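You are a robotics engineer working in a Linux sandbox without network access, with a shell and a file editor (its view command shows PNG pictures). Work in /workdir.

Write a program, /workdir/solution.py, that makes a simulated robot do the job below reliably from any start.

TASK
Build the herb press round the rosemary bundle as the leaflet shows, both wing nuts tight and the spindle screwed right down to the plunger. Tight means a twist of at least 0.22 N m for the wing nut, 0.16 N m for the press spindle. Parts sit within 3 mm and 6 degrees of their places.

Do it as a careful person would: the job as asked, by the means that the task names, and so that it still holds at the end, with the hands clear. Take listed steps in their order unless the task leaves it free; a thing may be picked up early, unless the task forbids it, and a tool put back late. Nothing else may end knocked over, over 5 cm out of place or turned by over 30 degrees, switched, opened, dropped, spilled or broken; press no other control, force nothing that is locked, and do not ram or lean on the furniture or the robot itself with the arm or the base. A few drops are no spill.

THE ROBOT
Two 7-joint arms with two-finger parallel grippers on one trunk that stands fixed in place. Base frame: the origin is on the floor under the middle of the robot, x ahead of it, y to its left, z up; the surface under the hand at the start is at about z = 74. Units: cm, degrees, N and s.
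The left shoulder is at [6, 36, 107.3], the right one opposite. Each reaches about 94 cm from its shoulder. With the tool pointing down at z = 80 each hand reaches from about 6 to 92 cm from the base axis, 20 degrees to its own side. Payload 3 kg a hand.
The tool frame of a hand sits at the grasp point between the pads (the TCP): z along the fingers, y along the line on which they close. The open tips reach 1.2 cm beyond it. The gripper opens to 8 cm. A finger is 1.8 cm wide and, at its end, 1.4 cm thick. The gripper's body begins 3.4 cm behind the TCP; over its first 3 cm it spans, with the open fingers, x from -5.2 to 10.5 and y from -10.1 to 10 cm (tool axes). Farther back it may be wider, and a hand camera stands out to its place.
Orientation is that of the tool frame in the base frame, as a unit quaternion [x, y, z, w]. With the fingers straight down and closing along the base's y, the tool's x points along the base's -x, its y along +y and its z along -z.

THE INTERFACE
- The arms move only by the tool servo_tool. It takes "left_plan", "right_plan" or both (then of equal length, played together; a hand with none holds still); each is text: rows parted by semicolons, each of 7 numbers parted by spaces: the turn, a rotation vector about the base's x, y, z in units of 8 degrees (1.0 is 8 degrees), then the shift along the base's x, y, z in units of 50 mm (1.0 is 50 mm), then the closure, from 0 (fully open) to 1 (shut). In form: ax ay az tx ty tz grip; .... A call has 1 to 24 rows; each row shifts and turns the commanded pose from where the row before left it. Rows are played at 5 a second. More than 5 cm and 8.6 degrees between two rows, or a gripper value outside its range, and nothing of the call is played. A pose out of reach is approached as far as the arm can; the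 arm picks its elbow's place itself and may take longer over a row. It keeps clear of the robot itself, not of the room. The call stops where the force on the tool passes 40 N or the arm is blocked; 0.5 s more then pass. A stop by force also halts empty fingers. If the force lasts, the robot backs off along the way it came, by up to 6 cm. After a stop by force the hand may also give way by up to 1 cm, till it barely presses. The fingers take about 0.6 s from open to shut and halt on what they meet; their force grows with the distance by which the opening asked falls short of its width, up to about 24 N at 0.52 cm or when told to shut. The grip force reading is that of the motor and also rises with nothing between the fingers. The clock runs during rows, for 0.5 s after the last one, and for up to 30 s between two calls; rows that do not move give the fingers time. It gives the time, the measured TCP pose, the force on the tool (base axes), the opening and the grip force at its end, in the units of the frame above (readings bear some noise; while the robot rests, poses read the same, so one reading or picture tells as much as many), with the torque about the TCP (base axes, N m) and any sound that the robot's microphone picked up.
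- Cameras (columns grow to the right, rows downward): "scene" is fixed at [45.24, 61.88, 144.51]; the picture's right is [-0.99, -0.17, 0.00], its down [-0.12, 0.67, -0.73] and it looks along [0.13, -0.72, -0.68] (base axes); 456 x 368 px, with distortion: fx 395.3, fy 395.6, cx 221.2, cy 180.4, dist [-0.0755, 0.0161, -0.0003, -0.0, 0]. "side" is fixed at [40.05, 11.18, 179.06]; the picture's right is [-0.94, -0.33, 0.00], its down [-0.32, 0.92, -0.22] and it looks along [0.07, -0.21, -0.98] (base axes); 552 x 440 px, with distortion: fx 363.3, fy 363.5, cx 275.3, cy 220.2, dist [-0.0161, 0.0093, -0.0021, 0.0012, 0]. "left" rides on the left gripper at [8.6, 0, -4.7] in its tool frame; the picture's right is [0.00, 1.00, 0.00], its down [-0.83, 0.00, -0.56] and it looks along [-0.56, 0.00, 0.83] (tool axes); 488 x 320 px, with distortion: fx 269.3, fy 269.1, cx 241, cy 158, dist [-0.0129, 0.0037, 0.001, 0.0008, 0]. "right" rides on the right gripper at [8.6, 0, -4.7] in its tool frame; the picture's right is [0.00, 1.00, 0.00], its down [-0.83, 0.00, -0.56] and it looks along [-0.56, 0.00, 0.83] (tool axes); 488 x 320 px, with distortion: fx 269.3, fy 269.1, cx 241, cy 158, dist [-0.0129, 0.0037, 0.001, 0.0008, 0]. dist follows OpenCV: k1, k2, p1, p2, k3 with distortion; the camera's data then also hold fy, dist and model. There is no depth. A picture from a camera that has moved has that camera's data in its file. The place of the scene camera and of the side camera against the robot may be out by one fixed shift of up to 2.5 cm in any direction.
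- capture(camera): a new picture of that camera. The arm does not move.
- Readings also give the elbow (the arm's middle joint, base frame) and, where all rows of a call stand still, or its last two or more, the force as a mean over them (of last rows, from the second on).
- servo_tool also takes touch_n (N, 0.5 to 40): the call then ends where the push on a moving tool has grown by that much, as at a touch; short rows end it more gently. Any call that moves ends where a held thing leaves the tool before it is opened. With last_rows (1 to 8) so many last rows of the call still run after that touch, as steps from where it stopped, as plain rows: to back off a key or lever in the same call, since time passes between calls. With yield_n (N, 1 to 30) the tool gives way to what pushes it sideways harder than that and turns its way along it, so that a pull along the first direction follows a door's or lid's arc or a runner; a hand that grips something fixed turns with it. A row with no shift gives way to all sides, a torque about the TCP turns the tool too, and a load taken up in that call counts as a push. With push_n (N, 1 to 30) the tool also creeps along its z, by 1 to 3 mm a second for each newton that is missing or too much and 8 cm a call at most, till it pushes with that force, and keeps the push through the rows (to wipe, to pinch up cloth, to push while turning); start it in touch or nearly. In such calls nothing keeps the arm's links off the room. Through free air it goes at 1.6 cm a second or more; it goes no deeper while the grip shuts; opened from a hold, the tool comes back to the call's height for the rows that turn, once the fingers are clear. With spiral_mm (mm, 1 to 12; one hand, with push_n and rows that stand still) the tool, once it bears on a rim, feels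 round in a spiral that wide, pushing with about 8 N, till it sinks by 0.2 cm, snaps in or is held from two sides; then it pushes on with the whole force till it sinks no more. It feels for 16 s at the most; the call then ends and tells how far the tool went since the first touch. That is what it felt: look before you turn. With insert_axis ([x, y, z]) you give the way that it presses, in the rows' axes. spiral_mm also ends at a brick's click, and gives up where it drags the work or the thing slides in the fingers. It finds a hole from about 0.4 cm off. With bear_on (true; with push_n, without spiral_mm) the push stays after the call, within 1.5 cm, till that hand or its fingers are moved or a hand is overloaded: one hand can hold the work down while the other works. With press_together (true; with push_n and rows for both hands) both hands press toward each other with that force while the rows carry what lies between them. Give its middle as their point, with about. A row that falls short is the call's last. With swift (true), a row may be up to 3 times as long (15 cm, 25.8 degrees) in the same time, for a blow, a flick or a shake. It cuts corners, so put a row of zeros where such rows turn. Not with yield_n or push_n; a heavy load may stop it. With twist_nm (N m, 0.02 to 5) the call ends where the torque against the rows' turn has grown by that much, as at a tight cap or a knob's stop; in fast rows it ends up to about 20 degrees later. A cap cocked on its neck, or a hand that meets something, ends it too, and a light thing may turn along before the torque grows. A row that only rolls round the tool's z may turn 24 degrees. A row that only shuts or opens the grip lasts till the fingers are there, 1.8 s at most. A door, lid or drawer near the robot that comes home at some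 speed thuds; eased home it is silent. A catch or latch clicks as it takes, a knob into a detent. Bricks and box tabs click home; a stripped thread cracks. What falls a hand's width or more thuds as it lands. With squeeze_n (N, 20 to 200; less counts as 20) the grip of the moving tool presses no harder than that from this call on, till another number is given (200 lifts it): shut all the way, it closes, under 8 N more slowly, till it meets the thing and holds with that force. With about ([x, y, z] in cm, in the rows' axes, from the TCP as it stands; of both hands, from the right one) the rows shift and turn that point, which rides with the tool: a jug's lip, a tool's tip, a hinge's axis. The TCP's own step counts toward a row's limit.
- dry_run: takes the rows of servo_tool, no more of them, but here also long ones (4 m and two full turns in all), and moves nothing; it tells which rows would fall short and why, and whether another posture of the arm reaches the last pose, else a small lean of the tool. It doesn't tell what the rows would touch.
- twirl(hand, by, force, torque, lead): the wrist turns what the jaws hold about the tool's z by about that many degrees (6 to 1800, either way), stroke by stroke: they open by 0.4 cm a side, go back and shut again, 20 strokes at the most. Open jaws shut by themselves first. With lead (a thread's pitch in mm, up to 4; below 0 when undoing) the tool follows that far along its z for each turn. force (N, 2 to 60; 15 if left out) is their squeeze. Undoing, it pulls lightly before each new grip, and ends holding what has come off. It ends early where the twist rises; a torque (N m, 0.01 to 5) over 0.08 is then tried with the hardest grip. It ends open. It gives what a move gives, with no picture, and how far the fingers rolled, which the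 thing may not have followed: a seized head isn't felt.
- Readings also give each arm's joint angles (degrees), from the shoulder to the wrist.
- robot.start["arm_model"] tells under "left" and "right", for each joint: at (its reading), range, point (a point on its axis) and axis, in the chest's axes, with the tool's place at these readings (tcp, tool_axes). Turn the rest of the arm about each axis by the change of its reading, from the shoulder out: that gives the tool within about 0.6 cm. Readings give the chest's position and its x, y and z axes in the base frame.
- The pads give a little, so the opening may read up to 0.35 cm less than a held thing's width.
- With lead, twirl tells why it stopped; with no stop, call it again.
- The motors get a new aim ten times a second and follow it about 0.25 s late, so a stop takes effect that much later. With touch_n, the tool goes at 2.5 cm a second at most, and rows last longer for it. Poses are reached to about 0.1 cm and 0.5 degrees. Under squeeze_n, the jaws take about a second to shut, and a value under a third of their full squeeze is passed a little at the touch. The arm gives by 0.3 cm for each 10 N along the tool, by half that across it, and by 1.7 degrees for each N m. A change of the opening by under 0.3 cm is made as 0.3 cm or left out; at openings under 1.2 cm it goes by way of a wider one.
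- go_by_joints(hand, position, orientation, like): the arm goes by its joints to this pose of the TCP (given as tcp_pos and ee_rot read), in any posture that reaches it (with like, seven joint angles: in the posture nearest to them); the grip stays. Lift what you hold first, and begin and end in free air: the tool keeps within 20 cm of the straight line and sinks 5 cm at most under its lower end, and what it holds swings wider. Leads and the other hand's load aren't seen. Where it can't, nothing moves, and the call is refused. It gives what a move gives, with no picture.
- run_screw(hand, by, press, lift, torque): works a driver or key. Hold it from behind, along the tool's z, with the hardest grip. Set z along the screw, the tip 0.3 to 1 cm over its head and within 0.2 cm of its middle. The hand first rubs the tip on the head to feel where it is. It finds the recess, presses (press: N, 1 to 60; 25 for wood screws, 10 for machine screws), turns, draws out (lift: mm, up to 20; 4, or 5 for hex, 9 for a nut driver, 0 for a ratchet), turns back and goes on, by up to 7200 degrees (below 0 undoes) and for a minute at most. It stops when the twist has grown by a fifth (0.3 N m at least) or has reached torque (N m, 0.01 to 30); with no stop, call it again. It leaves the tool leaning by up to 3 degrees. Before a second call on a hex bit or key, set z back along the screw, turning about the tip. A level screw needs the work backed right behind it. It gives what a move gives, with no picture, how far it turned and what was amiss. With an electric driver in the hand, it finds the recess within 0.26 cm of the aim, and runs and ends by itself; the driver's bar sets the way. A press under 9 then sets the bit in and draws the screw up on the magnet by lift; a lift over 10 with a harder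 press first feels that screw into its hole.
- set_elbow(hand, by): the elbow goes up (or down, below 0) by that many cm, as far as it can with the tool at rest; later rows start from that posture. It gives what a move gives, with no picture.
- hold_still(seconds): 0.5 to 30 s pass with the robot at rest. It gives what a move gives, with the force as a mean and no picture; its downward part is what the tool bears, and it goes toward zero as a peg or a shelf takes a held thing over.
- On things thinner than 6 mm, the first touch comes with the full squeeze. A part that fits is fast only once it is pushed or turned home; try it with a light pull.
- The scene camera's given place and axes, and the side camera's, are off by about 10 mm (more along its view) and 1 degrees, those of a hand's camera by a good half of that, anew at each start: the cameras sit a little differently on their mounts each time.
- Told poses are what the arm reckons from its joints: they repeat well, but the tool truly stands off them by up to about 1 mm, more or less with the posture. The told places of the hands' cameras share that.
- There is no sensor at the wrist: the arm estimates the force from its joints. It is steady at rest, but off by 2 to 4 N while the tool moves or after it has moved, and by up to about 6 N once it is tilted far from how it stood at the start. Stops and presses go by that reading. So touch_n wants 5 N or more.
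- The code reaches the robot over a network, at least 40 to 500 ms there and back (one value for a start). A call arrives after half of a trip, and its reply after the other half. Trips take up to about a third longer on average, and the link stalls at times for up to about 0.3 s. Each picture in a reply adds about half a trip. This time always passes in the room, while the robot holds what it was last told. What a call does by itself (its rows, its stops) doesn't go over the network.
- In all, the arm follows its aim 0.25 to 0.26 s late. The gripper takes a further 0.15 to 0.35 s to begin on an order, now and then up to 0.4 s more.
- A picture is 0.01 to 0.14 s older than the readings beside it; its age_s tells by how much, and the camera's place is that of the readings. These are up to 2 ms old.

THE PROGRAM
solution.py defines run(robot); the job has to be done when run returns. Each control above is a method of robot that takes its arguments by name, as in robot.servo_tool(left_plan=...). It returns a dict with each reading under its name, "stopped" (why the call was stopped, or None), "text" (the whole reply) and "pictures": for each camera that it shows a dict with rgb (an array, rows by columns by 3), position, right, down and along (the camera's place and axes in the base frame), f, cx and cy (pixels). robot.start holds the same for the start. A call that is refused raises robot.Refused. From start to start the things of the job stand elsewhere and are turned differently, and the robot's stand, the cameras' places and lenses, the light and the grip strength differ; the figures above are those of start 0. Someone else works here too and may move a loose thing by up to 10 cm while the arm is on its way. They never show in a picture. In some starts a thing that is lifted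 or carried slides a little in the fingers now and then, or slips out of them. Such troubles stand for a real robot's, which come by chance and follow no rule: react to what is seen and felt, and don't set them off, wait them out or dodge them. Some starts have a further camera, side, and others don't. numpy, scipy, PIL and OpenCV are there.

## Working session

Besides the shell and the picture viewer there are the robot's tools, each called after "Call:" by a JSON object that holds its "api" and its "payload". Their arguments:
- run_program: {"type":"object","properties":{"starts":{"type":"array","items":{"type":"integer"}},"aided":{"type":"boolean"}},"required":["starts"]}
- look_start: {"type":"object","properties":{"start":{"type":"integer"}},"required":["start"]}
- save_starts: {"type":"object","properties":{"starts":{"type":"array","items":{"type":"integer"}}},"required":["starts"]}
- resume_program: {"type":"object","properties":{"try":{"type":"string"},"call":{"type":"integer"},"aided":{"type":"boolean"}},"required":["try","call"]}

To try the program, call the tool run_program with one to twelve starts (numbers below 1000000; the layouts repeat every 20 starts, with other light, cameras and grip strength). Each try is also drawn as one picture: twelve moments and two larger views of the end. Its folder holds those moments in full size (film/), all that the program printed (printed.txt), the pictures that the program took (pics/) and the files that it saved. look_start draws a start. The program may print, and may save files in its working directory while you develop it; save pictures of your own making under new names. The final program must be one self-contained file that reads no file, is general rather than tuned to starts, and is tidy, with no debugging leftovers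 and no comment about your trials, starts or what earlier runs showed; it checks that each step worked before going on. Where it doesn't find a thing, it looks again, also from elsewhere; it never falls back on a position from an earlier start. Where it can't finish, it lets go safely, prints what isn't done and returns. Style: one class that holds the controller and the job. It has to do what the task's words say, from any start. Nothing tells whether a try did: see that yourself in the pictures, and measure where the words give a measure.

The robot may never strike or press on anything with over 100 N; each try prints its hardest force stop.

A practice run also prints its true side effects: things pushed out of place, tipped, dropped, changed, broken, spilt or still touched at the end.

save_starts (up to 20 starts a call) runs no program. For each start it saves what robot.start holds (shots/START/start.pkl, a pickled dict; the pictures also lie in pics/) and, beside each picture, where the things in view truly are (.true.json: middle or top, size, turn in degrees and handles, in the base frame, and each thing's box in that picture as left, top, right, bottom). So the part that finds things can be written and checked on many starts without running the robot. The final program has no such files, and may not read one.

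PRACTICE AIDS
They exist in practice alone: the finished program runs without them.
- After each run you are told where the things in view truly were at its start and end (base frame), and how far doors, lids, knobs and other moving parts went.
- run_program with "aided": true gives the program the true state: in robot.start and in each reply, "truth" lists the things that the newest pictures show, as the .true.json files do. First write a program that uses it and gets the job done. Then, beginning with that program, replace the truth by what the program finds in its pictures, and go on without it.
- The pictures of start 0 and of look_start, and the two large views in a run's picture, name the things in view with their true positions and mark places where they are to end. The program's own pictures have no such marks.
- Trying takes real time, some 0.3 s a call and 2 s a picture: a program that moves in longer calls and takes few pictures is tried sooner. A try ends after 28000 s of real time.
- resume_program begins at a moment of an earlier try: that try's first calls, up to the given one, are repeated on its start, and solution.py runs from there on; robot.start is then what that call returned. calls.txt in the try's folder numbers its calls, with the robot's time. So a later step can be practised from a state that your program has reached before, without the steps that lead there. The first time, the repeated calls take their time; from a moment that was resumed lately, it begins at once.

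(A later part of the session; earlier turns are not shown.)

```bash
cd /workdir && cat src/10_head.py src/20_shapes.py src/25_parts.py
```

```text
"""Builds the herb press round the rosemary bundle, in the order of its leaflet.

Lengths are in cm and angles in degrees. Poses are 4 x 4 matrices in the robot's base frame,
unless a name says that they are relative to the tool or to the press.
"""
from itertools import combinations
from types import SimpleNamespace as Record

import cv2
import numpy as np
from scipy.optimize import least_squares
from scipy.spatial import cKDTree
from scipy.spatial.transform import Rotation

HANDS = ("left", "right")
X, Y, Z = np.eye(3)
inverse = np.linalg.inv


def changed(record, **changes):
    return Record(**{**vars(record), **changes})


def unit(v):
    v = np.asarray(v, float)
    return v / np.maximum(np.linalg.norm(v, axis=-1, keepdims=True), 1e-9)


def pose(at=(0, 0, 0), turn=(0, 0, 0)):
    """The pose at a point, turned by a rotation vector or a rotation matrix."""
    turn = np.asarray(turn, float)
    out = np.eye(4)
    out[:3, :3] = turn if turn.ndim == 2 else cv2.Rodrigues(np.radians(turn))[0]
    out[:3, 3] = at
    return out


def frame(at, z, x):
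    """The pose at a point with the given z axis and its x axis as near to x as can be."""
    z = unit(z)
    x = unit(x - z * np.dot(x, z))
    return pose(at, np.column_stack([x, np.cross(z, x), z]))


def apply(a, points):
    return np.asarray(points, float) @ a[:3, :3].T + a[:3, 3]


def shifted(a, by):
    return pose(a[:3, 3] + by, a[:3, :3])


def turned(a, turn, about):
    """The pose turned about a point by a rotation vector."""
    return pose(about, turn) @ pose(-np.asarray(about, float)) @ a


def turn_between(a, b):
    return Rotation.from_matrix(b[:3, :3] @ a[:3, :3].T).as_rotvec(degrees=True)


def heading(angle):
    angle = np.radians(angle)
    return np.stack([np.cos(angle), np.sin(angle), np.zeros_like(angle)], axis=-1)


def bearing(v):
    return np.degrees(np.arctan2(v[1], v[0]))


def angle_between(u, v):
    return np.degrees(np.arccos(np.clip(np.dot(unit(u), unit(v)), -1, 1)))


def wrap(angle, period=360.0):
    return (angle + period / 2) % period - period / 2


def hand_down(at, yaw=0.0):
    """The tool pointing down; at yaw 0 its camera is on the robot's side."""
    return frame(at, -Z, -heading(yaw))


def swing_twist(tool):
    """Splits a tool's orientation into its lean from straight down and its yaw."""
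    z = tool[:3, 2]
    lean = unit(np.cross(-Z, z)) * angle_between(-Z, z)
    return lean, bearing(-(pose(turn=-lean) @ tool)[:3, 0])


def loop_samples(corners, gap):
    """Evenly spread points along a closed polygon, with the direction of the polygon at each."""
    sides = np.roll(corners, -1, axis=0) - corners
    lengths = np.linalg.norm(sides, axis=1)
    ends = np.cumsum(lengths)
    count = max(int(ends[-1] / gap), 10)
    along = (np.arange(count) + 0.5) * ends[-1] / count
    k = np.searchsorted(ends, along)
    return corners[k] + sides[k] * (1 - (ends[k] - along) / lengths[k])[:, None], unit(sides[k])


def circle(radius, count=96, start=0.0):
    return radius * heading(start + np.arange(count) * 360.0 / count)[:, :2]


def rounded_box(half_x, half_y, radius):
    signs = np.repeat([[1, 1], [-1, 1], [-1, -1], [1, -1]], 6, axis=0)
    return circle(radius, 24, 7.5) + signs * [half_x - radius, half_y - radius]


def solid(colour, section, z0, z1, bore=0.0, place=None, gap=0.3):
    """A prism along z over a convex outline, or a cylinder where the section is a radius; it may be bored."""
    place = np.eye(4) if place is None else place
    radius = section if np.isscalar(section) else 0.0
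    outline = circle(radius) if radius else np.array(section, float)
    normals = unit((np.roll(outline, -1, axis=0) - outline) @ [[0, -1], [1, 0]])
    loops = [outline] + ([circle(bore)] if bore else [])
    edges = [loop_samples(np.column_stack([loop, np.full(len(loop), z)]), gap) for loop in loops for z in (z0, z1)]
    rim = loop_samples(np.column_stack([outline, np.zeros(len(outline))]), 2 * gap)[0]
    levels = np.linspace(z0, z1, 2 * int((z1 - z0) / gap / 2 + 1) + 1)[1::2]
    inner = rim.mean(axis=0) + bore * unit(rim)
    shares = np.linspace(0, 1, 2 * int(np.linalg.norm(rim - inner, axis=1).min() / gap / 2 + 1) + 1)[1::2]
    skin = [rim + Z * z for z in levels] + [inner + (rim - inner) * s + Z * z for s in shares for z in (z0, z1)]
    return Record(colour=colour, place=place, back=inverse(place), radius=radius, bore=bore, z0=z0, z1=z1, gap=gap,
                  outline=outline, normals=normals, offsets=(normals * outline).sum(axis=1), skin=apply(place, np.vstack(skin)),
                  points=apply(place, np.vstack([e[0] for e in edges])),
                  tangents=np.vstack([e[1] for e in edges]) @ place[:3, :3].T)


def block(x0, x1, y0, y1, z0, z1):
    return solid("any", [(x0, y0), (x1, y0), (x1, y1), (x0, y1)], z0, z1, gap=1.0)


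def cylinder_span(start, way, radius):
    a = np.maximum((way[:, :2] ** 2).sum(axis=1), 1e-12)
    b = (start[:, :2] * way[:, :2]).sum(axis=1)
    root = np.sqrt(np.maximum(b * b - a * ((start[:, :2] ** 2).sum(axis=1) - radius ** 2), 0))
    return (-b - root) / a, (-b + root) / a


def hidden(solids, points, eye, grow=-0.03):
    """Tells which points lie behind or inside the solids, seen from the eye."""
    out = np.zeros(len(points), bool)
    for s in solids:
        start = apply(s.back, points)
        way = apply(s.back, eye) - start
        way[np.abs(way) < 1e-9] = 1e-9
        low, high = (s.z0 - grow - start[:, 2]) / way[:, 2], (s.z1 + grow - start[:, 2]) / way[:, 2]
        enter, leave = np.maximum(np.minimum(low, high), 0), np.minimum(np.maximum(low, high), 1)
        if s.radius:
            near, far = cylinder_span(start, way, s.radius + grow)
        else:
            rate = way[:, :2] @ s.normals.T + 1e-12
            cross = (s.offsets + grow - start[:, :2] @ s.normals.T) / rate
            near, far = np.where(rate < 0, cross, -1).max(axis=1), np.where(rate > 0, cross, 2).min(axis=1)
        enter, leave = np.maximum(enter, near), np.minimum(leave, far)
        inside = leave - enter
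        if s.bore:
            near, far = cylinder_span(start, way, max(s.bore - grow, 0))
            inside -= np.maximum(np.minimum(leave, far) - np.maximum(enter, near), 0)
        out |= inside > 1e-4
    return out


def contour(solids, eye):
    """The edges and outlines of solids that the eye can see: points and their tangents."""
    points, tangents = [s.points for s in solids], [s.tangents for s in solids]
    for s in solids:
        if s.z1 - s.z0 > 2.5 * s.gap:
            levels = np.arange(s.z0 + s.gap / 2, s.z1, s.gap)
            facing = s.normals @ apply(s.back, eye)[:2] > s.offsets
            for foot in s.outline[facing != np.roll(facing, 1)]:
                points.append(apply(s.place, [*foot, 0] + np.outer(levels, Z)))
                tangents.append(np.tile(s.place[:3, 2], (len(levels), 1)))
    points, tangents = np.vstack(points), np.vstack(tangents)
    seen = ~hidden(solids, points, eye)
    return points[seen], tangents[seen]


def project(view, points):
    """Pixels and depths of points of the base frame."""
    local = (points - view.eye[:3, 3]) @ view.eye[:3, :3]
    depth = local[..., 2]
    x, y = (np.clip(local[..., k] / np.maximum(depth, 1e-3), -1.6, 1.6) for k in (0, 1))
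    k1, k2, p1, p2, k3 = view.dist
    r2 = x * x + y * y
    gain = 1 + r2 * (k1 + r2 * (k2 + r2 * k3))
    u = x * gain + 2 * p1 * x * y + p2 * (r2 + 2 * x * x)
    v = y * gain + 2 * p2 * x * y + p1 * (r2 + 2 * y * y)
    return np.stack([u, v], axis=-1) * view.focal + view.centre, depth


def sample(image, pixels):
    """The image's values at an array of pixels, which has two leading dimensions."""
    return cv2.remap(image, pixels.astype(np.float32), None, cv2.INTER_LINEAR, borderMode=cv2.BORDER_REPLICATE)


def wing(turn):
    outline = [(0.7, 0.12), (1.41, 0.39), (2.0, 1.4), (1.76, 2.18), (1.13, 2.1), (0.7, 1.05)]
    return solid("glinting", outline, -0.18, 0.18, place=pose(turn=Z * turn) @ pose(turn=X * 90), gap=0.15)


def pair(colour, radius, z0, z1, gap):
    return [solid(colour, radius, z0, z1, place=pose(X * x), gap=gap) for x in (-ROD_SPREAD, ROD_SPREAD)]


TABLE = 74.0
BOARD = 0.8
ROD_SPREAD = 7.8
SHAPES = {
    "base": [solid("teal", rounded_box(10, 6.4, 1.5), 0, 1.5, gap=0.5), solid("teal", 5.85, 1.5, 2.1, 5.2, gap=0.5),
             *pair("steel", 0.38, 1.5, 14.9, 0.4)],
    "pan": [solid("steel", 5.1, 0, 3.2, 4.8, gap=0.4), solid("steel", 4.8, 0, 0.4, gap=0.6), solid("steel", 0.4, 0.4, 1.4)],
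    "disc": [solid("white", 3.0, 0, 2.1, 2.55), solid("white", 2.55, 0, 1.2, 0.43)],
    "tube": [solid("steel", 2.5, 0, 6, 2.2)],
    "bundle": [solid("green", 2.02, 0.5, 4.5), solid("green", 1.57, 0, 5)],
    "plunger": [solid("red", 2.15, 0, 0.8), solid("red", 0.9, 0.8, 3.4)],
    "sleeve": [solid("black", 0.95, 0, 11, 0.45)],
    "crossbar": [solid("brown", rounded_box(9.5, 1.6, 0.55), 0, 1.4, 0.6), solid("brass", 1.3, 1.4, 1.8, 0.72, gap=0.2),
                 *pair("black", 0.43, 1.35, 1.4, 0.2)],
    "nut": [solid("glinting", 0.82, 0, 1.2, 0.38, gap=0.15), wing(0), wing(180)],
    "spindle": [solid("glinting", 0.46, 0, 6.65, gap=0.2), solid("black", circle(2.3, 6, 30), 6.65, 8.2, gap=0.2)],
    "left board": [solid("wood", rounded_box(13.5, 15.5, 0.05), 0, 0.8, gap=1.0)],
    "right board": [solid("wood", rounded_box(13.5, 15.5, 0.05), 0, 0.8, gap=1.0),
                    solid("wood", rounded_box(1.8, 1.8, 0.05), 0.8, 4.3, 0.6, pose([8, 3, 0]), gap=0.8),
                    *[solid("wood", 0.35, 0.8, 3.0, place=pose([x, 7, 0]), gap=1.0) for x in (-9, -2)]],
}
COLOURS = {
    "teal": [(-0.39, -0.05, -0.7), (0.17, 0.17, 0.7)],
    "wood": [(0.2, 0.34, -0.4), (0.08, 0.13, 0.45)],
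    "green": [(0.06, 0.33, -0.56), (0.07, 0.14, 0.5)],
    "red": [(0.9, 0.16, -0.9), (0.33, 0.3, 0.7)],
    "brown": [(0.3, 0.3, -1.15), (0.12, 0.2, 0.35)],
    "brass": [(0.23, 0.68, -0.74), (0.12, 0.18, 0.55)],
    "black": [(0.04, 0.05, -1.45), (0.14, 0.2, 0.5)],
    "steel": [(0.02, 0.04, -0.35), (0.1, 0.16, 0.8)],
    "white": [(0.0, 0.03, -0.1), (0.08, 0.13, 0.55)],
}
```

```bash
cd /workdir && cat src/30_vision.py src/35_search.py
```

```text
CAMERA = frame([8.6, 0, -4.7], [-0.5625, 0, 0.8268], Y)


def finger_boxes(width):
    """The two fingers at an opening, as low and high corners of boxes in the tool's frame."""
    links = [(0.9, 0, 1.42, -0.7, 1.2), (1.0, 0.2, 2.0, -2.0, -0.7), (1.1, 0.3, 2.65, -3.4, -2.0)]
    return np.sort([[(-half, side * (width / 2 + inner), z0), (half, side * (width / 2 + outer), z1)]
                    for half, inner, outer, z0, z1 in links for side in (-1, 1)], axis=1)


def pad_edges():
    """The tip and side edges of the open pads, in the tool's frame: points and tangents."""
    tips = [(0.9, side * y, 0.984) for side in (-1, 1) for y in np.linspace(4.2, 4.75, 6)]
    sides = [(0.9, side * 4.947, z) for side in (-1, 1) for z in np.linspace(-0.4, 0.8, 7)]
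    return np.array(tips + sides), np.array([Y] * len(tips) + [Z] * len(sides))


def make_view(picture, hand, width):
    """A hand camera's picture, with the pose of the tool that took it."""
    axes = np.column_stack([picture["right"], picture["down"], picture["along"]])
    told = pose(picture["position"], Rotation.from_matrix(axes).as_matrix())
    image = cv2.GaussianBlur(picture["rgb"].astype(np.float32), (0, 0), 0.7)
    return Record(hand=hand, tool=told @ inverse(CAMERA), eye=told, width=width, image=image,
                  fingers=[block(*box.T.ravel()) for box in finger_boxes(width)],
                  focal=np.array([picture["f"], picture.get("fy", picture["f"])]),
                  centre=np.array([picture["cx"], picture["cy"]]), dist=np.array(picture.get("dist", np.zeros(5)), float))


def rays(view, pixels):
    """The directions of pixels in the camera's frame."""
    matrix = np.array([[view.focal[0], 0, view.centre[0]], [0, view.focal[1], view.centre[1]], [0, 0, 1]])
    flat = cv2.undistortPoints(np.asarray(pixels, float)[:, None], matrix, view.dist)[:, 0]
    return unit(np.column_stack([flat, np.ones(len(flat))]))


def features(view):
    """Rays and descriptors of the distinct spots in a picture, without those on the fingers."""
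    grey = cv2.normalize(view.image.mean(axis=2), None, 0, 255, cv2.NORM_MINMAX).astype(np.uint8)
    spots, codes = cv2.SIFT_create(700, contrastThreshold=0.015, enable_precise_upscale=True).detectAndCompute(grey, None)
    if len(spots) < 2:
        return Record(rays=np.zeros((0, 3)), codes=np.zeros((0, 128)), sizes=np.zeros(0))
    ways = rays(view, [spot.pt for spot in spots])
    free = ~hidden(view.fingers, apply(CAMERA, 30 * ways), CAMERA[:3, 3], grow=1.0)
    return Record(rays=ways[free], codes=np.sqrt(codes / codes.sum(axis=1, keepdims=True))[free],
                  sizes=np.array([spot.size for spot in spots])[free])


def skew_error(a, b, baseline):
    """By how many pixels two rays from the ends of a baseline miss each other."""
    across_a, across_b = np.cross(baseline, a), np.cross(baseline, b)
    return 270 * (across_a * b).sum(axis=-1) / np.sqrt((across_a ** 2).sum(axis=-1) + (across_b ** 2).sum(axis=-1) + 1e-9)


def ray_depths(a, b, gap):
    """How far along two rays, whose starts lie a gap apart, they come nearest."""
    cosine, along_a, along_b = (a * b).sum(axis=-1), (a * gap).sum(axis=-1), (b * gap).sum(axis=-1)
    sine2 = np.maximum(1 - cosine ** 2, 1e-9)
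    return (along_a - cosine * along_b) / sine2, (cosine * along_a - along_b) / sine2


def pair_features(views, found, mount, band, ratio):
    """The spots that two views share: the views' numbers, the rays and the spot's size."""
    pairs = []
    for i, j in combinations(range(len(views)), 2):
        one, other = views[i].tool @ mount, views[j].tool @ mount
        gap = other[:3, 3] - one[:3, 3]
        if np.linalg.norm(gap) < 5 or min(len(found[i].rays), len(found[j].rays)) < 2:
            continue
        unlike = np.sqrt(np.maximum(2 - 2 * found[i].codes @ found[j].codes.T, 0))
        p, q = np.nonzero(unlike < 0.62)
        a, b = found[i].rays[p] @ one[:3, :3].T, found[j].rays[q] @ other[:3, :3].T
        possible = (np.abs(skew_error(a, b, unit(gap))) < band) & (np.min(ray_depths(a, b, gap), axis=0) > 10)
        table = np.full(unlike.shape, 0.62)
        table[p[possible], q[possible]] = unlike[p[possible], q[possible]]
        best, second = np.partition(table, 1, axis=1)[:, :2].T
        partner = table.argmin(axis=1)
        for k in np.nonzero((best < ratio * second) & (table.argmin(axis=0)[partner] == np.arange(len(best))))[0]:
            pairs.append((i, j, found[i].rays[k], found[j].rays[partner[k]], max(found[i].sizes[k], found[j].sizes[partner[k]])))
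    return [np.array(column) for column in zip(*pairs)]


def calibrate(views):
    """Finds how a camera sits on its hand, and the points in space that its views share."""
    found = [features(view) for view in views]
    tools = np.array([view.tool for view in views])
    change = np.zeros(6)

    def lines(trial):
        eyes = tools @ CAMERA @ pose(trial[:3], trial[3:])
        return (np.einsum("nij,nj->ni", eyes[first, :3, :3], a), np.einsum("nij,nj->ni", eyes[second, :3, :3], b),
                eyes[first, :3, 3], eyes[second, :3, 3] - eyes[first, :3, 3])

    def misses(trial):
        u, v, _, gap = lines(trial)
        return np.concatenate([skew_error(u, v, unit(gap)) / np.sqrt(1 + (sizes / 5) ** 2), 0.5 * trial])

    for band, ratio, scales in ((14, 0.72, (3, 1)), (2.5, 0.85, (1, 0.4))):
        pairs = pair_features(views, found, CAMERA @ pose(change[:3], change[3:]), band, ratio)
        if not pairs:
            return CAMERA, np.zeros((0, 3))
        first, second, a, b, sizes = pairs
        for scale in scales:
            change = least_squares(misses, change, loss="cauchy", f_scale=scale, max_nfev=20).x
    u, v, start, gap = lines(change)
    sharp = (np.abs(misses(change)[:-6]) < 0.7) & ((u * v).sum(axis=1) < 0.985)
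    return CAMERA @ pose(change[:3], change[3:]), (start + u * ray_depths(u, v, gap)[0][:, None])[sharp]


def make_part(kind, at, solids=None):
    """A part at a pose. Its views are those that show it there; its mate is the part that it is mounted on."""
    solids = solids or SHAPES[kind]
    points = np.vstack([s.points for s in solids])
    middle = (points.min(axis=0) + points.max(axis=0)) / 2
    return Record(kind=kind, solids=solids, pose=at, middle=middle, radius=np.linalg.norm(points - middle, axis=1).max(),
                  cloud=np.vstack([points] + [s.skin for s in solids]), score=0.0, views=[], mate=None,
                  boxes=np.array([[s.points.min(axis=0), s.points.max(axis=0)] for s in solids]))


def joined(parts):
    """Several parts as one, in the frame of the first."""
    solids = []
    for part in parts:
        at = inverse(parts[0].pose) @ part.pose
        solids += [changed(s, place=at @ s.place, back=inverse(at @ s.place), skin=apply(at, s.skin), points=apply(at, s.points),
                           tangents=s.tangents @ at[:3, :3].T) for s in part.solids]
    return make_part(parts[0].kind, parts[0].pose, solids)


def centre(part):
    return apply(part.pose, part.middle)


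def in_sight(view, points, others=()):
    """Tells which points of the base frame the picture shows, with the fingers and other parts in the way."""
    eye = view.eye[:3, 3]
    pixels, depth = project(view, points)
    seen = (depth > 3) & (pixels > 3).all(axis=1) & (pixels < np.array(view.image.shape[1::-1]) - 4).all(axis=1)
    if not seen.any():
        return seen
    back = inverse(view.tool)
    seen[seen] = ~hidden(view.fingers, apply(back, points[seen]), apply(back, eye), grow=0.15)
    for other in others:
        gap, way = centre(other) - eye, points - eye
        share = np.clip(way @ gap / (way ** 2).sum(axis=1), 0, 1)
        near = seen & (np.linalg.norm(way * share[:, None] - gap, axis=1) < other.radius)
        if near.any():
            back = inverse(other.pose)
            seen[near] = ~hidden(other.solids, apply(back, points[near]), apply(back, eye), grow=-0.03)
    return seen


def visible_edges(view, part, others):
    """The part's edge points that a view shows, and their tangents, in the part's frame."""
    points, tangents = contour(part.solids, apply(inverse(part.pose), view.eye[:3, 3]))
    world = apply(part.pose, points)
    broadside = np.abs((unit(world - view.eye[:3, 3]) * (tangents @ part.pose[:3, :3].T)).sum(axis=1)) < 0.92
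    seen = broadside & in_sight(view, world, [other for other in others if other is not part])
    return points[seen], tangents[seen]


def match_edges(view, at, points, tangents, reach):
    """Looks across each edge point of a part at a pose for the picture's edge within some pixels, more from near by."""
    world = apply(at, points)
    pixels, depth = project(view, world)
    zoom = np.clip(24 / depth.mean(), 1, 2.2)
    reach = reach * zoom
    along = unit(project(view, world + 0.02 * tangents @ at[:3, :3].T)[0] - pixels)
    across = along @ [[0, 1], [-1, 0]]
    steps = np.arange(-int(4 * reach) - 4, int(4 * reach) + 5) / 2
    line = pixels[:, None] + across[:, None] * steps[:, None]
    before, middle, after = (sample(view.image, line + along[:, None] * k) for k in (-1.2, 0, 1.2))
    profile = (before + middle + after) / 3
    slope = np.linalg.norm(profile[:, 2:] - profile[:, :-2], axis=2)
    drift = np.linalg.norm(after - before, axis=2)[:, 2:-2] / 2.4
    strength = np.maximum(slope[:, 1:-1] - drift, 0) / (profile[:, 2:-2].mean(axis=2) + 25)
    peaks = (slope[:, 1:-1] >= slope[:, :-2]) & (slope[:, 1:-1] > slope[:, 2:])
    merit = peaks * np.sqrt(strength) * np.exp(-0.5 * (steps[2:-2] / reach) ** 2)
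    row, k = np.arange(len(points)), merit.argmax(axis=1)
    low, top, high = slope[row, k], slope[row, k + 1], slope[row, k + 2]
    offset = steps[k + 2] + 0.25 * np.clip((low - high) / np.minimum(low - 2 * top + high, -1e-9), -2, 2)
    weight = peaks[row, k] * strength[row, k] ** 2 / (strength[row, k] ** 2 + 0.04 ** 2)
    pull = np.stack([((project(view, world + 0.01 * axis)[0] - pixels) * across).sum(axis=1) / 0.01 for axis in np.eye(3)], axis=1)
    return Record(world=world, pixels=pixels, offset=offset, pull=pull, weight=weight,
                  trust=weight / (1 + (offset / (0.6 * reach)) ** 2) / (0.7 * reach) ** 2,
                  met=weight * np.exp(-0.5 * (offset / (0.9 * zoom)) ** 2))


def levers(match, axes):
    """How a shift and a turn in the given axes move each matched point across its edge."""
    pull = match.pull @ axes[:3, :3]
    return np.hstack([pull, np.radians(np.cross(apply(inverse(axes), match.world), pull))])


def fit_pose(part, views, slack, others=(), axes=None, reaches=(4, 3, 2, 1.5, 1, 1)):
    """Moves a part onto its edges in the views, held by a slack in each of six ways; returns the share of edges met."""
    axes = pose(centre(part)) if axes is None else axes
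    stiffness, moved, matches = 1 / np.square(slack), np.zeros(6), []
    for count, reach in enumerate(reaches):
        if count % 3 == 0:
            edges = [(view, *visible_edges(view, part, others)) for view in views]
        matches = [match_edges(view, part.pose, points, tangents, reach) for view, points, tangents in edges if len(points)]
        system, force = np.diag(stiffness), -stiffness * moved
        for match in matches:
            rows = levers(match, axes)
            system += rows.T @ (rows * match.trust[:, None])
            force += rows.T @ (match.trust * match.offset)
        step = np.linalg.solve(system, force)
        moved += step
        part.pose = axes @ pose(step[:3], step[3:]) @ inverse(axes) @ part.pose
    met = np.concatenate([np.zeros(0)] + [match.met for match in matches])
    return met.sum() / max(len(met), 25)


def fit_mounts(parts, views, mounts, reaches=(2.5, 2, 1.5, 1.5, 1, 1, 1)):
    """Adjusts the cameras' mounts together with the parts' poses until all views agree."""
    size = 6 * (len(parts) + len(HANDS))
    stiffness = 1 / np.square(np.concatenate([[1, 1, 1, 10, 10, 10]] * len(parts) + [[0.3] * 6] * len(HANDS)))
    edges = [(view, k, *visible_edges(view, part, parts)) for view in views for k, part in enumerate(parts)]
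    for reach in reaches:
        system, force = np.diag(stiffness), np.zeros(size)
        for view, k, points, tangents in edges:
            if len(points):
                match = match_edges(view, parts[k].pose, points, tangents, reach)
                rows = np.hstack([levers(match, pose(centre(parts[k]))), -levers(match, view.eye)])
                cells = np.concatenate([6 * k + np.arange(6), 6 * (len(parts) + HANDS.index(view.hand)) + np.arange(6)])
                system[np.ix_(cells, cells)] += rows.T @ (rows * match.trust[:, None])
                force[cells] += rows.T @ (match.trust * match.offset)
        for view in views:
            if view.width > 7.9:
                match = match_edges(view, view.tool, *pad_edges(), reach)
                rows, weights = -levers(match, view.eye), 4 * match.trust
                cells = 6 * (len(parts) + HANDS.index(view.hand)) + np.arange(6)
                system[np.ix_(cells, cells)] += rows.T @ (rows * weights[:, None])
                force[cells] += rows.T @ (weights * match.offset)
        steps = np.linalg.solve(system, force).reshape(-1, 6)
        for part, step in zip(parts, steps):
            part.pose = shifted(turned(part.pose, step[3:], centre(part)), step[:3])
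        for hand, step in zip(HANDS, steps[len(parts):]):
            mounts[hand] = mounts[hand] @ pose(step[:3], step[3:])
        for view in views:
            view.eye = view.tool @ mounts[view.hand]


def table_white(views):
    """The colour in which a camera shows the bare table."""
    grid = np.array([(x, y, TABLE) for x in np.arange(45, 92, 2.0) for y in np.arange(-56, 57, 2.0)])
    colours = np.vstack([sample(view.image, project(view, grid[None])[0])[0][in_sight(view, grid)] for view in views])
    return np.median(colours[colours[:, 2] >= np.percentile(colours[:, 2], 65)], axis=0)


def tints(colours, white):
    """Redness, yellowness and brightness against the table's white, all as logarithms."""
    red, green, blue = np.moveaxis(np.log(np.maximum(colours, 0) / white + 0.06), -1, 0)
    return np.stack([red - green, green - blue, (red + green + blue) / 3], axis=-1)




def describe(view, white):
    """Adds to a view its maps: of the edges' directions and of the likeness to each colour."""
    height, width = view.image.shape[:2]
    grid = np.mgrid[:width:4, :height:4].T
    ways = apply(CAMERA, 30 * rays(view, grid.reshape(-1, 2)))
    free = ~hidden(view.fingers, ways, CAMERA[:3, 3], grow=0.3).reshape(grid.shape[:2])
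    free = np.pad(np.kron(free, np.ones((4, 4)))[2:height - 2, 2:width - 2], 2).astype(np.float32)
    dx, dy = (cv2.Sobel(view.image, -1, *order, scale=0.125) / (view.image + 25) for order in ((1, 0), (0, 1)))
    xx, yy, xy = (dx * dx).sum(axis=2), (dy * dy).sum(axis=2), (dx * dy).sum(axis=2)
    field = np.dstack([xx - yy, 2 * xy, xx + yy]) * (free / (xx + yy + 0.04 ** 2))[..., None]
    view.fields = [np.dstack([cv2.GaussianBlur(field[..., :2], (0, 0), blur), np.ones_like(free)]) * free[..., None] for blur in (2.5, 7)]
    shades, wide = tints(view.image, white), cv2.GaussianBlur(field, (0, 0), 4)
    view.likeness = {name: (free * np.exp(-0.5 * (((shades - mean) / spread) ** 2).sum(axis=2))).astype(np.float32)
                     for name, (mean, spread) in COLOURS.items()}
    busy = np.minimum((wide[..., 2] - np.hypot(wide[..., 0], wide[..., 1])) / 0.15, 1)
    view.likeness["glinting"] = busy * (0.3 * free + 0.7 * view.likeness["steel"])


def without(view, parts):
    """A copy of a view in whose maps the known parts are blanked out, but for the flat ones that others may lie on."""
    free = np.ones(view.image.shape[:2], np.float32)
    for part in parts:
        for s in part.solids[2 if part.kind == "base" else 1 if part.kind in FLOORS else 0:]:
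            pixels, depth = project(view, apply(part.pose, s.points))
            if depth.min() > 3:
                cv2.fillConvexPoly(free, cv2.convexHull(pixels.round().astype(np.int32)), 0)
    free = cv2.erode(free, np.ones((5, 5)))
    return changed(view, fields=[field * free[..., None] for field in view.fields],
                   likeness={name: likeness * free for name, likeness in view.likeness.items()})


def thinned(count, most):
    return np.unique((np.arange(most) * 0.618034 % 1 * count).astype(int))[:count]


def look_scores(part, turn, spots, views, coarse=False):
    """How well the part, so turned and with its middle at each of the spots, meets the pictures' edges and colours."""
    edges, colours = np.zeros((2, len(spots), 2))
    skins = [(s.colour, s.skin[thinned(len(s.skin), 1 + 30 // len(part.solids))]) for s in part.solids]
    tiles = np.unique(np.floor((spots[:, :2] - spots[:, :2].min(axis=0)) / 14) @ [100, 1], return_inverse=True)[1]
    for tile in range(tiles.max() + 1):
        chosen = np.nonzero(tiles == tile)[0]
        middle = spots[chosen].mean(axis=0)
        at, shifts = pose(middle - turn @ part.middle, turn), (spots[chosen] - middle)[:, None]
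        for view in views:
            pixel, depth = project(view, middle)
            margin = view.focal[0] * (part.radius + np.abs(shifts).max()) / max(depth, 1)
            if not 3 < depth < 62 or (np.abs(pixel - view.centre) > view.centre + margin).any():
                continue
            points, tangents = contour(part.solids, apply(inverse(at), view.eye[:3, 3]))
            if not len(points):
                continue
            some = thinned(len(points), 64)
            world = apply(at, points[some])
            du, dv = unit(project(view, world + 0.02 * tangents[some] @ turn.T)[0] - project(view, world)[0]).T
            field = sample(view.fields[1 if coarse or depth < 22 else 0], project(view, world + shifts)[0])
            met = field[..., 0] * (dv * dv - du * du) - field[..., 1] * 2 * du * dv
            edges[chosen] += np.column_stack([met.mean(axis=1), field[..., 2].mean(axis=1)])
            for colour, skin in skins:
                pixels = project(view, apply(at, skin) + shifts)[0]
                share = [sample(view.likeness[colour], pixels), sample(view.fields[0], pixels)[..., 2]]
                colours[chosen] += np.mean(share, axis=2).T / len(skins)
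    least = np.clip(0.6 * len(views), 0.6, 1.8)
    return edges[:, 0] / np.maximum(edges[:, 1], least), colours[:, 0] / np.maximum(colours[:, 1], least)


def ground(places, floors):
    """The height of the table, or of a flat thing on it, at each place."""
    height = np.full(places.shape[:-1], TABLE)
    for floor in floors:
        plate, local = floor.solids[0], (places[..., :2] - floor.pose[:2, 3]) @ floor.pose[:2, :2]
        height[(np.abs(local) < plate.outline.max(axis=0)).all(axis=-1)] = TABLE + plate.z1
    return height


def resting(part, turn, places, floors):
    """Where the middle of a part, so turned, comes to rest at each place."""
    points = (part.cloud - part.middle) @ turn.T
    points = points[points[:, 2] < points[:, 2].min() + 1.7]
    points = np.vstack([points[thinned(len(points), 80)], points[points[:, 2].argmin()]])
    return np.column_stack([places, (ground(places[:, None] + points[:, :2], floors) - points[:, 2]).max(axis=1)])


def grid(low, high, step):
    """Points that fill a box of any dimension."""
    return np.mgrid[tuple(slice(a, b + 1e-6, step) for a, b in zip(low, high))].reshape(len(low), -1).T


def rate(part, views, slack, others, **how):
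    """Fits a part to the views and gives it a score, near 1 where its edges and colours are all there."""
    share = fit_pose(part, views, slack, others, **how)
    colour = look_scores(part, part.pose[:3, :3], centre(part)[None], views)[1][0]
    part.score = share / 0.7 * min(1, colour / 0.3)
    return part.score


def best_fit(part, choices, views, others, slack=(1, 1, 0.4, 10, 10, 10), **how):
    """A copy of the part at the best of many poses, given as pairs of an orientation and spots for its middle."""
    options = []
    for turn, spots in choices:
        edges, colours = look_scores(part, turn, spots, views)
        merit = edges * (colours + 0.2)
        options.append((merit.max(), pose(spots[merit.argmax()] - turn @ part.middle, turn)))
    trials = [changed(part, pose=at) for _, at in sorted(options, key=lambda option: -option[0])[:4]]
    return max(trials, key=lambda trial: rate(trial, views, slack, others, **how))


def search(kind, views, area, others, tries=8):
    """The likeliest poses of a kind of part that rests within an area, as parts with a score, the best first."""
    part, stances, found = make_part(kind, np.eye(4)), STANCES[kind], []
    floors = [other for other in others if other.kind in FLOORS and kind not in FLOORS]
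    blanked = [without(view, others) for view in views]
    large = part.radius > 8
    places = grid(*area, 1.5 if large else 0.8)
    rough = np.zeros(len(places))
    for turn in stances.rough:
        edges, colours = look_scores(part, turn, resting(part, turn, places, floors), blanked, large)
        rough = np.maximum(rough, (np.maximum(edges, 0) + stances.lenience) * colours)
    while not found or (len(found) < tries and rough.max() > 0 and found[-1].score <= SURE):
        place = places[rough.argmax()]
        rough[np.linalg.norm(places - place, axis=1) < 2.5] = 0
        near = grid(place - 2.4, place + 2.4, 0.6) if part.radius > 4 else grid(place - 1.2, place + 1.2, 0.4)
        nearest = np.argsort([np.linalg.norm(view.eye[:3, 3] - [*place, TABLE]) for view in views])
        seeing = [k for k in nearest if in_sight(views[k], np.array([[*place, TABLE + 2]]))[0]][:6]
        choices = [(turn, resting(part, turn, near, floors)) for turn in stances.all]
        found.append(best_fit(part, choices, [blanked[k] for k in seeing], others))
        found[-1].views = [views[k] for k in seeing]
    return sorted(found, key=lambda trial: -trial.score)


def right_way_round(board, views):
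    """The pose of a board, turned by half a turn if its stand is seen better that way."""
    poses = [board.pose @ pose(turn=Z * flip) for flip in (0, 180)]
    return max(poses, key=lambda at: fit_pose(make_part("stand", at, board.solids[1:2]), views, (0.2, 0.2, 0.1, 1, 1, 2)))


def slid(part, view, slides):
    """A copy of a held part, moved down the pads by the one of the slides that the picture shows best."""
    down, trials = -unit(Z - view.tool[:3, 1] * view.tool[2, 1]), []
    for by in slides:
        trial = changed(part, pose=shifted(part.pose, down * by))
        rate(trial, [view], (0.05, 0.05, 0.12, 0.2, 0.3, 1.5), (), axes=view.tool, reaches=(2, 1.5, 1))
        points, tangents = visible_edges(view, trial, ())
        if len(points):
            match = match_edges(view, trial.pose, points, tangents, 1)
            across = np.abs(unit(match.pull) @ down)
            trials.append((trial, (match.met - 0.3) @ across, across.sum(), 0.04 * by if by > 0 else -0.15 * by))
    most = max([5] + [count for _, _, count, _ in trials])
    return max(trials, key=lambda t: 0.5 * t[0].score + t[1] / most - t[3], default=[changed(part, score=0)])[0]


def swung(part, view, anyhow):
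    """A copy of a held part at the best of the poses to which it may have swung, or tumbled anyhow, between the pads."""
    tool, held = view.tool, inverse(view.tool) @ part.pose
    swings = [pose(turn=[0, y, z]) for y in range(-48, 49, 8) for z in ((0, -20, 20, -40, 40) if anyhow else (0,))]
    rolls = [pose(turn=Z * roll) for roll in (range(0, 180, 20) if anyhow else (0,))]
    slides = grid((-1.5, 0, -0.9), (1.5, 0, 1.5), 0.3) @ tool[:3, :3].T
    poses = [tool @ swing @ held @ roll for swing in swings for roll in rolls]
    return best_fit(part, [(at[:3, :3], apply(at, part.middle) + slides) for at in poses], [view], (), LOOSE[anyhow], axes=tool)


def find_leaflet(cloud, behind):
    """Points on the face of the leaflet, which stands behind some x and leans back, from the points seen in space."""
    cloud = cloud[(cloud[:, 2] > TABLE + 2) & (cloud[:, 0] > behind)]
    votes = [(0, 0.0, behind + 8, [-60, 60])]
    for yaw in range(-30, 31):
        depth = cloud @ heading(yaw) - (cloud[:, 2] - TABLE) * LEAFLET.slope
        close = np.abs(depth - depth[:, None]) < 0.5
        if len(cloud) and close.sum(axis=1).max() > 8:
            k = close.sum(axis=1).argmax()
            low, high = np.percentile(cloud[close[k]] @ heading(yaw + 90), [4, 96])
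            votes.append((close[k].sum(), yaw, depth[k], [min(low, high - LEAFLET.width), max(high, low + LEAFLET.width)]))
    _, yaw, depth, (low, high) = max(votes)
    across, up = grid((low, 0), (high, LEAFLET.height), 1.3).T
    return apply(pose(TABLE * Z, Z * yaw), np.column_stack([depth - 0.7 + up * LEAFLET.slope, across, up]))


def spun(step, span=360, tilts=(0,), rolls=(0,)):
    """Orientations: rolled about the part's own axis, tilted about its x axis and then turned about the upright."""
    return [(pose(turn=Z * yaw) @ pose(turn=X * tilt) @ pose(turn=Z * roll))[:3, :3]
            for yaw in np.arange(0, span, step) for tilt in tilts for roll in rolls]


def round_stances(*fallen, span=360):
    upright = [np.eye(3)]
    return Record(rough=upright + spun(span / 6, span, fallen), lenience=0.05,
                  all=upright + spun(45, tilts=[14]) + spun(12, span, fallen))


SURE, LIKELY = 0.8, 0.45
LOOSE = {False: (0.25, 0.05, 0.25, 1.5, 6, 1.5), True: (0.3, 0.15, 0.3, 10, 10, 10)}
FLOORS = ("left board", "right board", "base")
LEAFLET = Record(width=42, height=26.5, slope=0.364)
STANCES = {
    "left board": Record(rough=spun(8, 180), all=spun(3, 180), lenience=0.02),
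    "right board": Record(rough=spun(8, 180), all=spun(3, 360), lenience=0.02),
    "base": Record(rough=spun(20, 180), all=spun(6, 180), lenience=0.1),
    "pan": round_stances(),
    "disc": round_stances(),
    "tube": round_stances(90, span=180),
    "bundle": round_stances(90, span=180),
    "plunger": round_stances(116),
    "sleeve": round_stances(90, span=180),
    "crossbar": Record(rough=spun(15, 180), all=spun(6, 180, tilts=[-90, -20, 0, 20, 90]), lenience=0.1),
    "nut": Record(rough=spun(90, tilts=[90]), lenience=0.3,
                  all=spun(20, 180) + spun(20, tilts=[90], rolls=[-54, -18, 0, 18, 54]) + spun(20, tilts=[123])),
    "spindle": Record(rough=spun(30, tilts=[75]), all=spun(12, tilts=[70, 79], rolls=[-20, 0, 20]), lenience=0.1),
}
```

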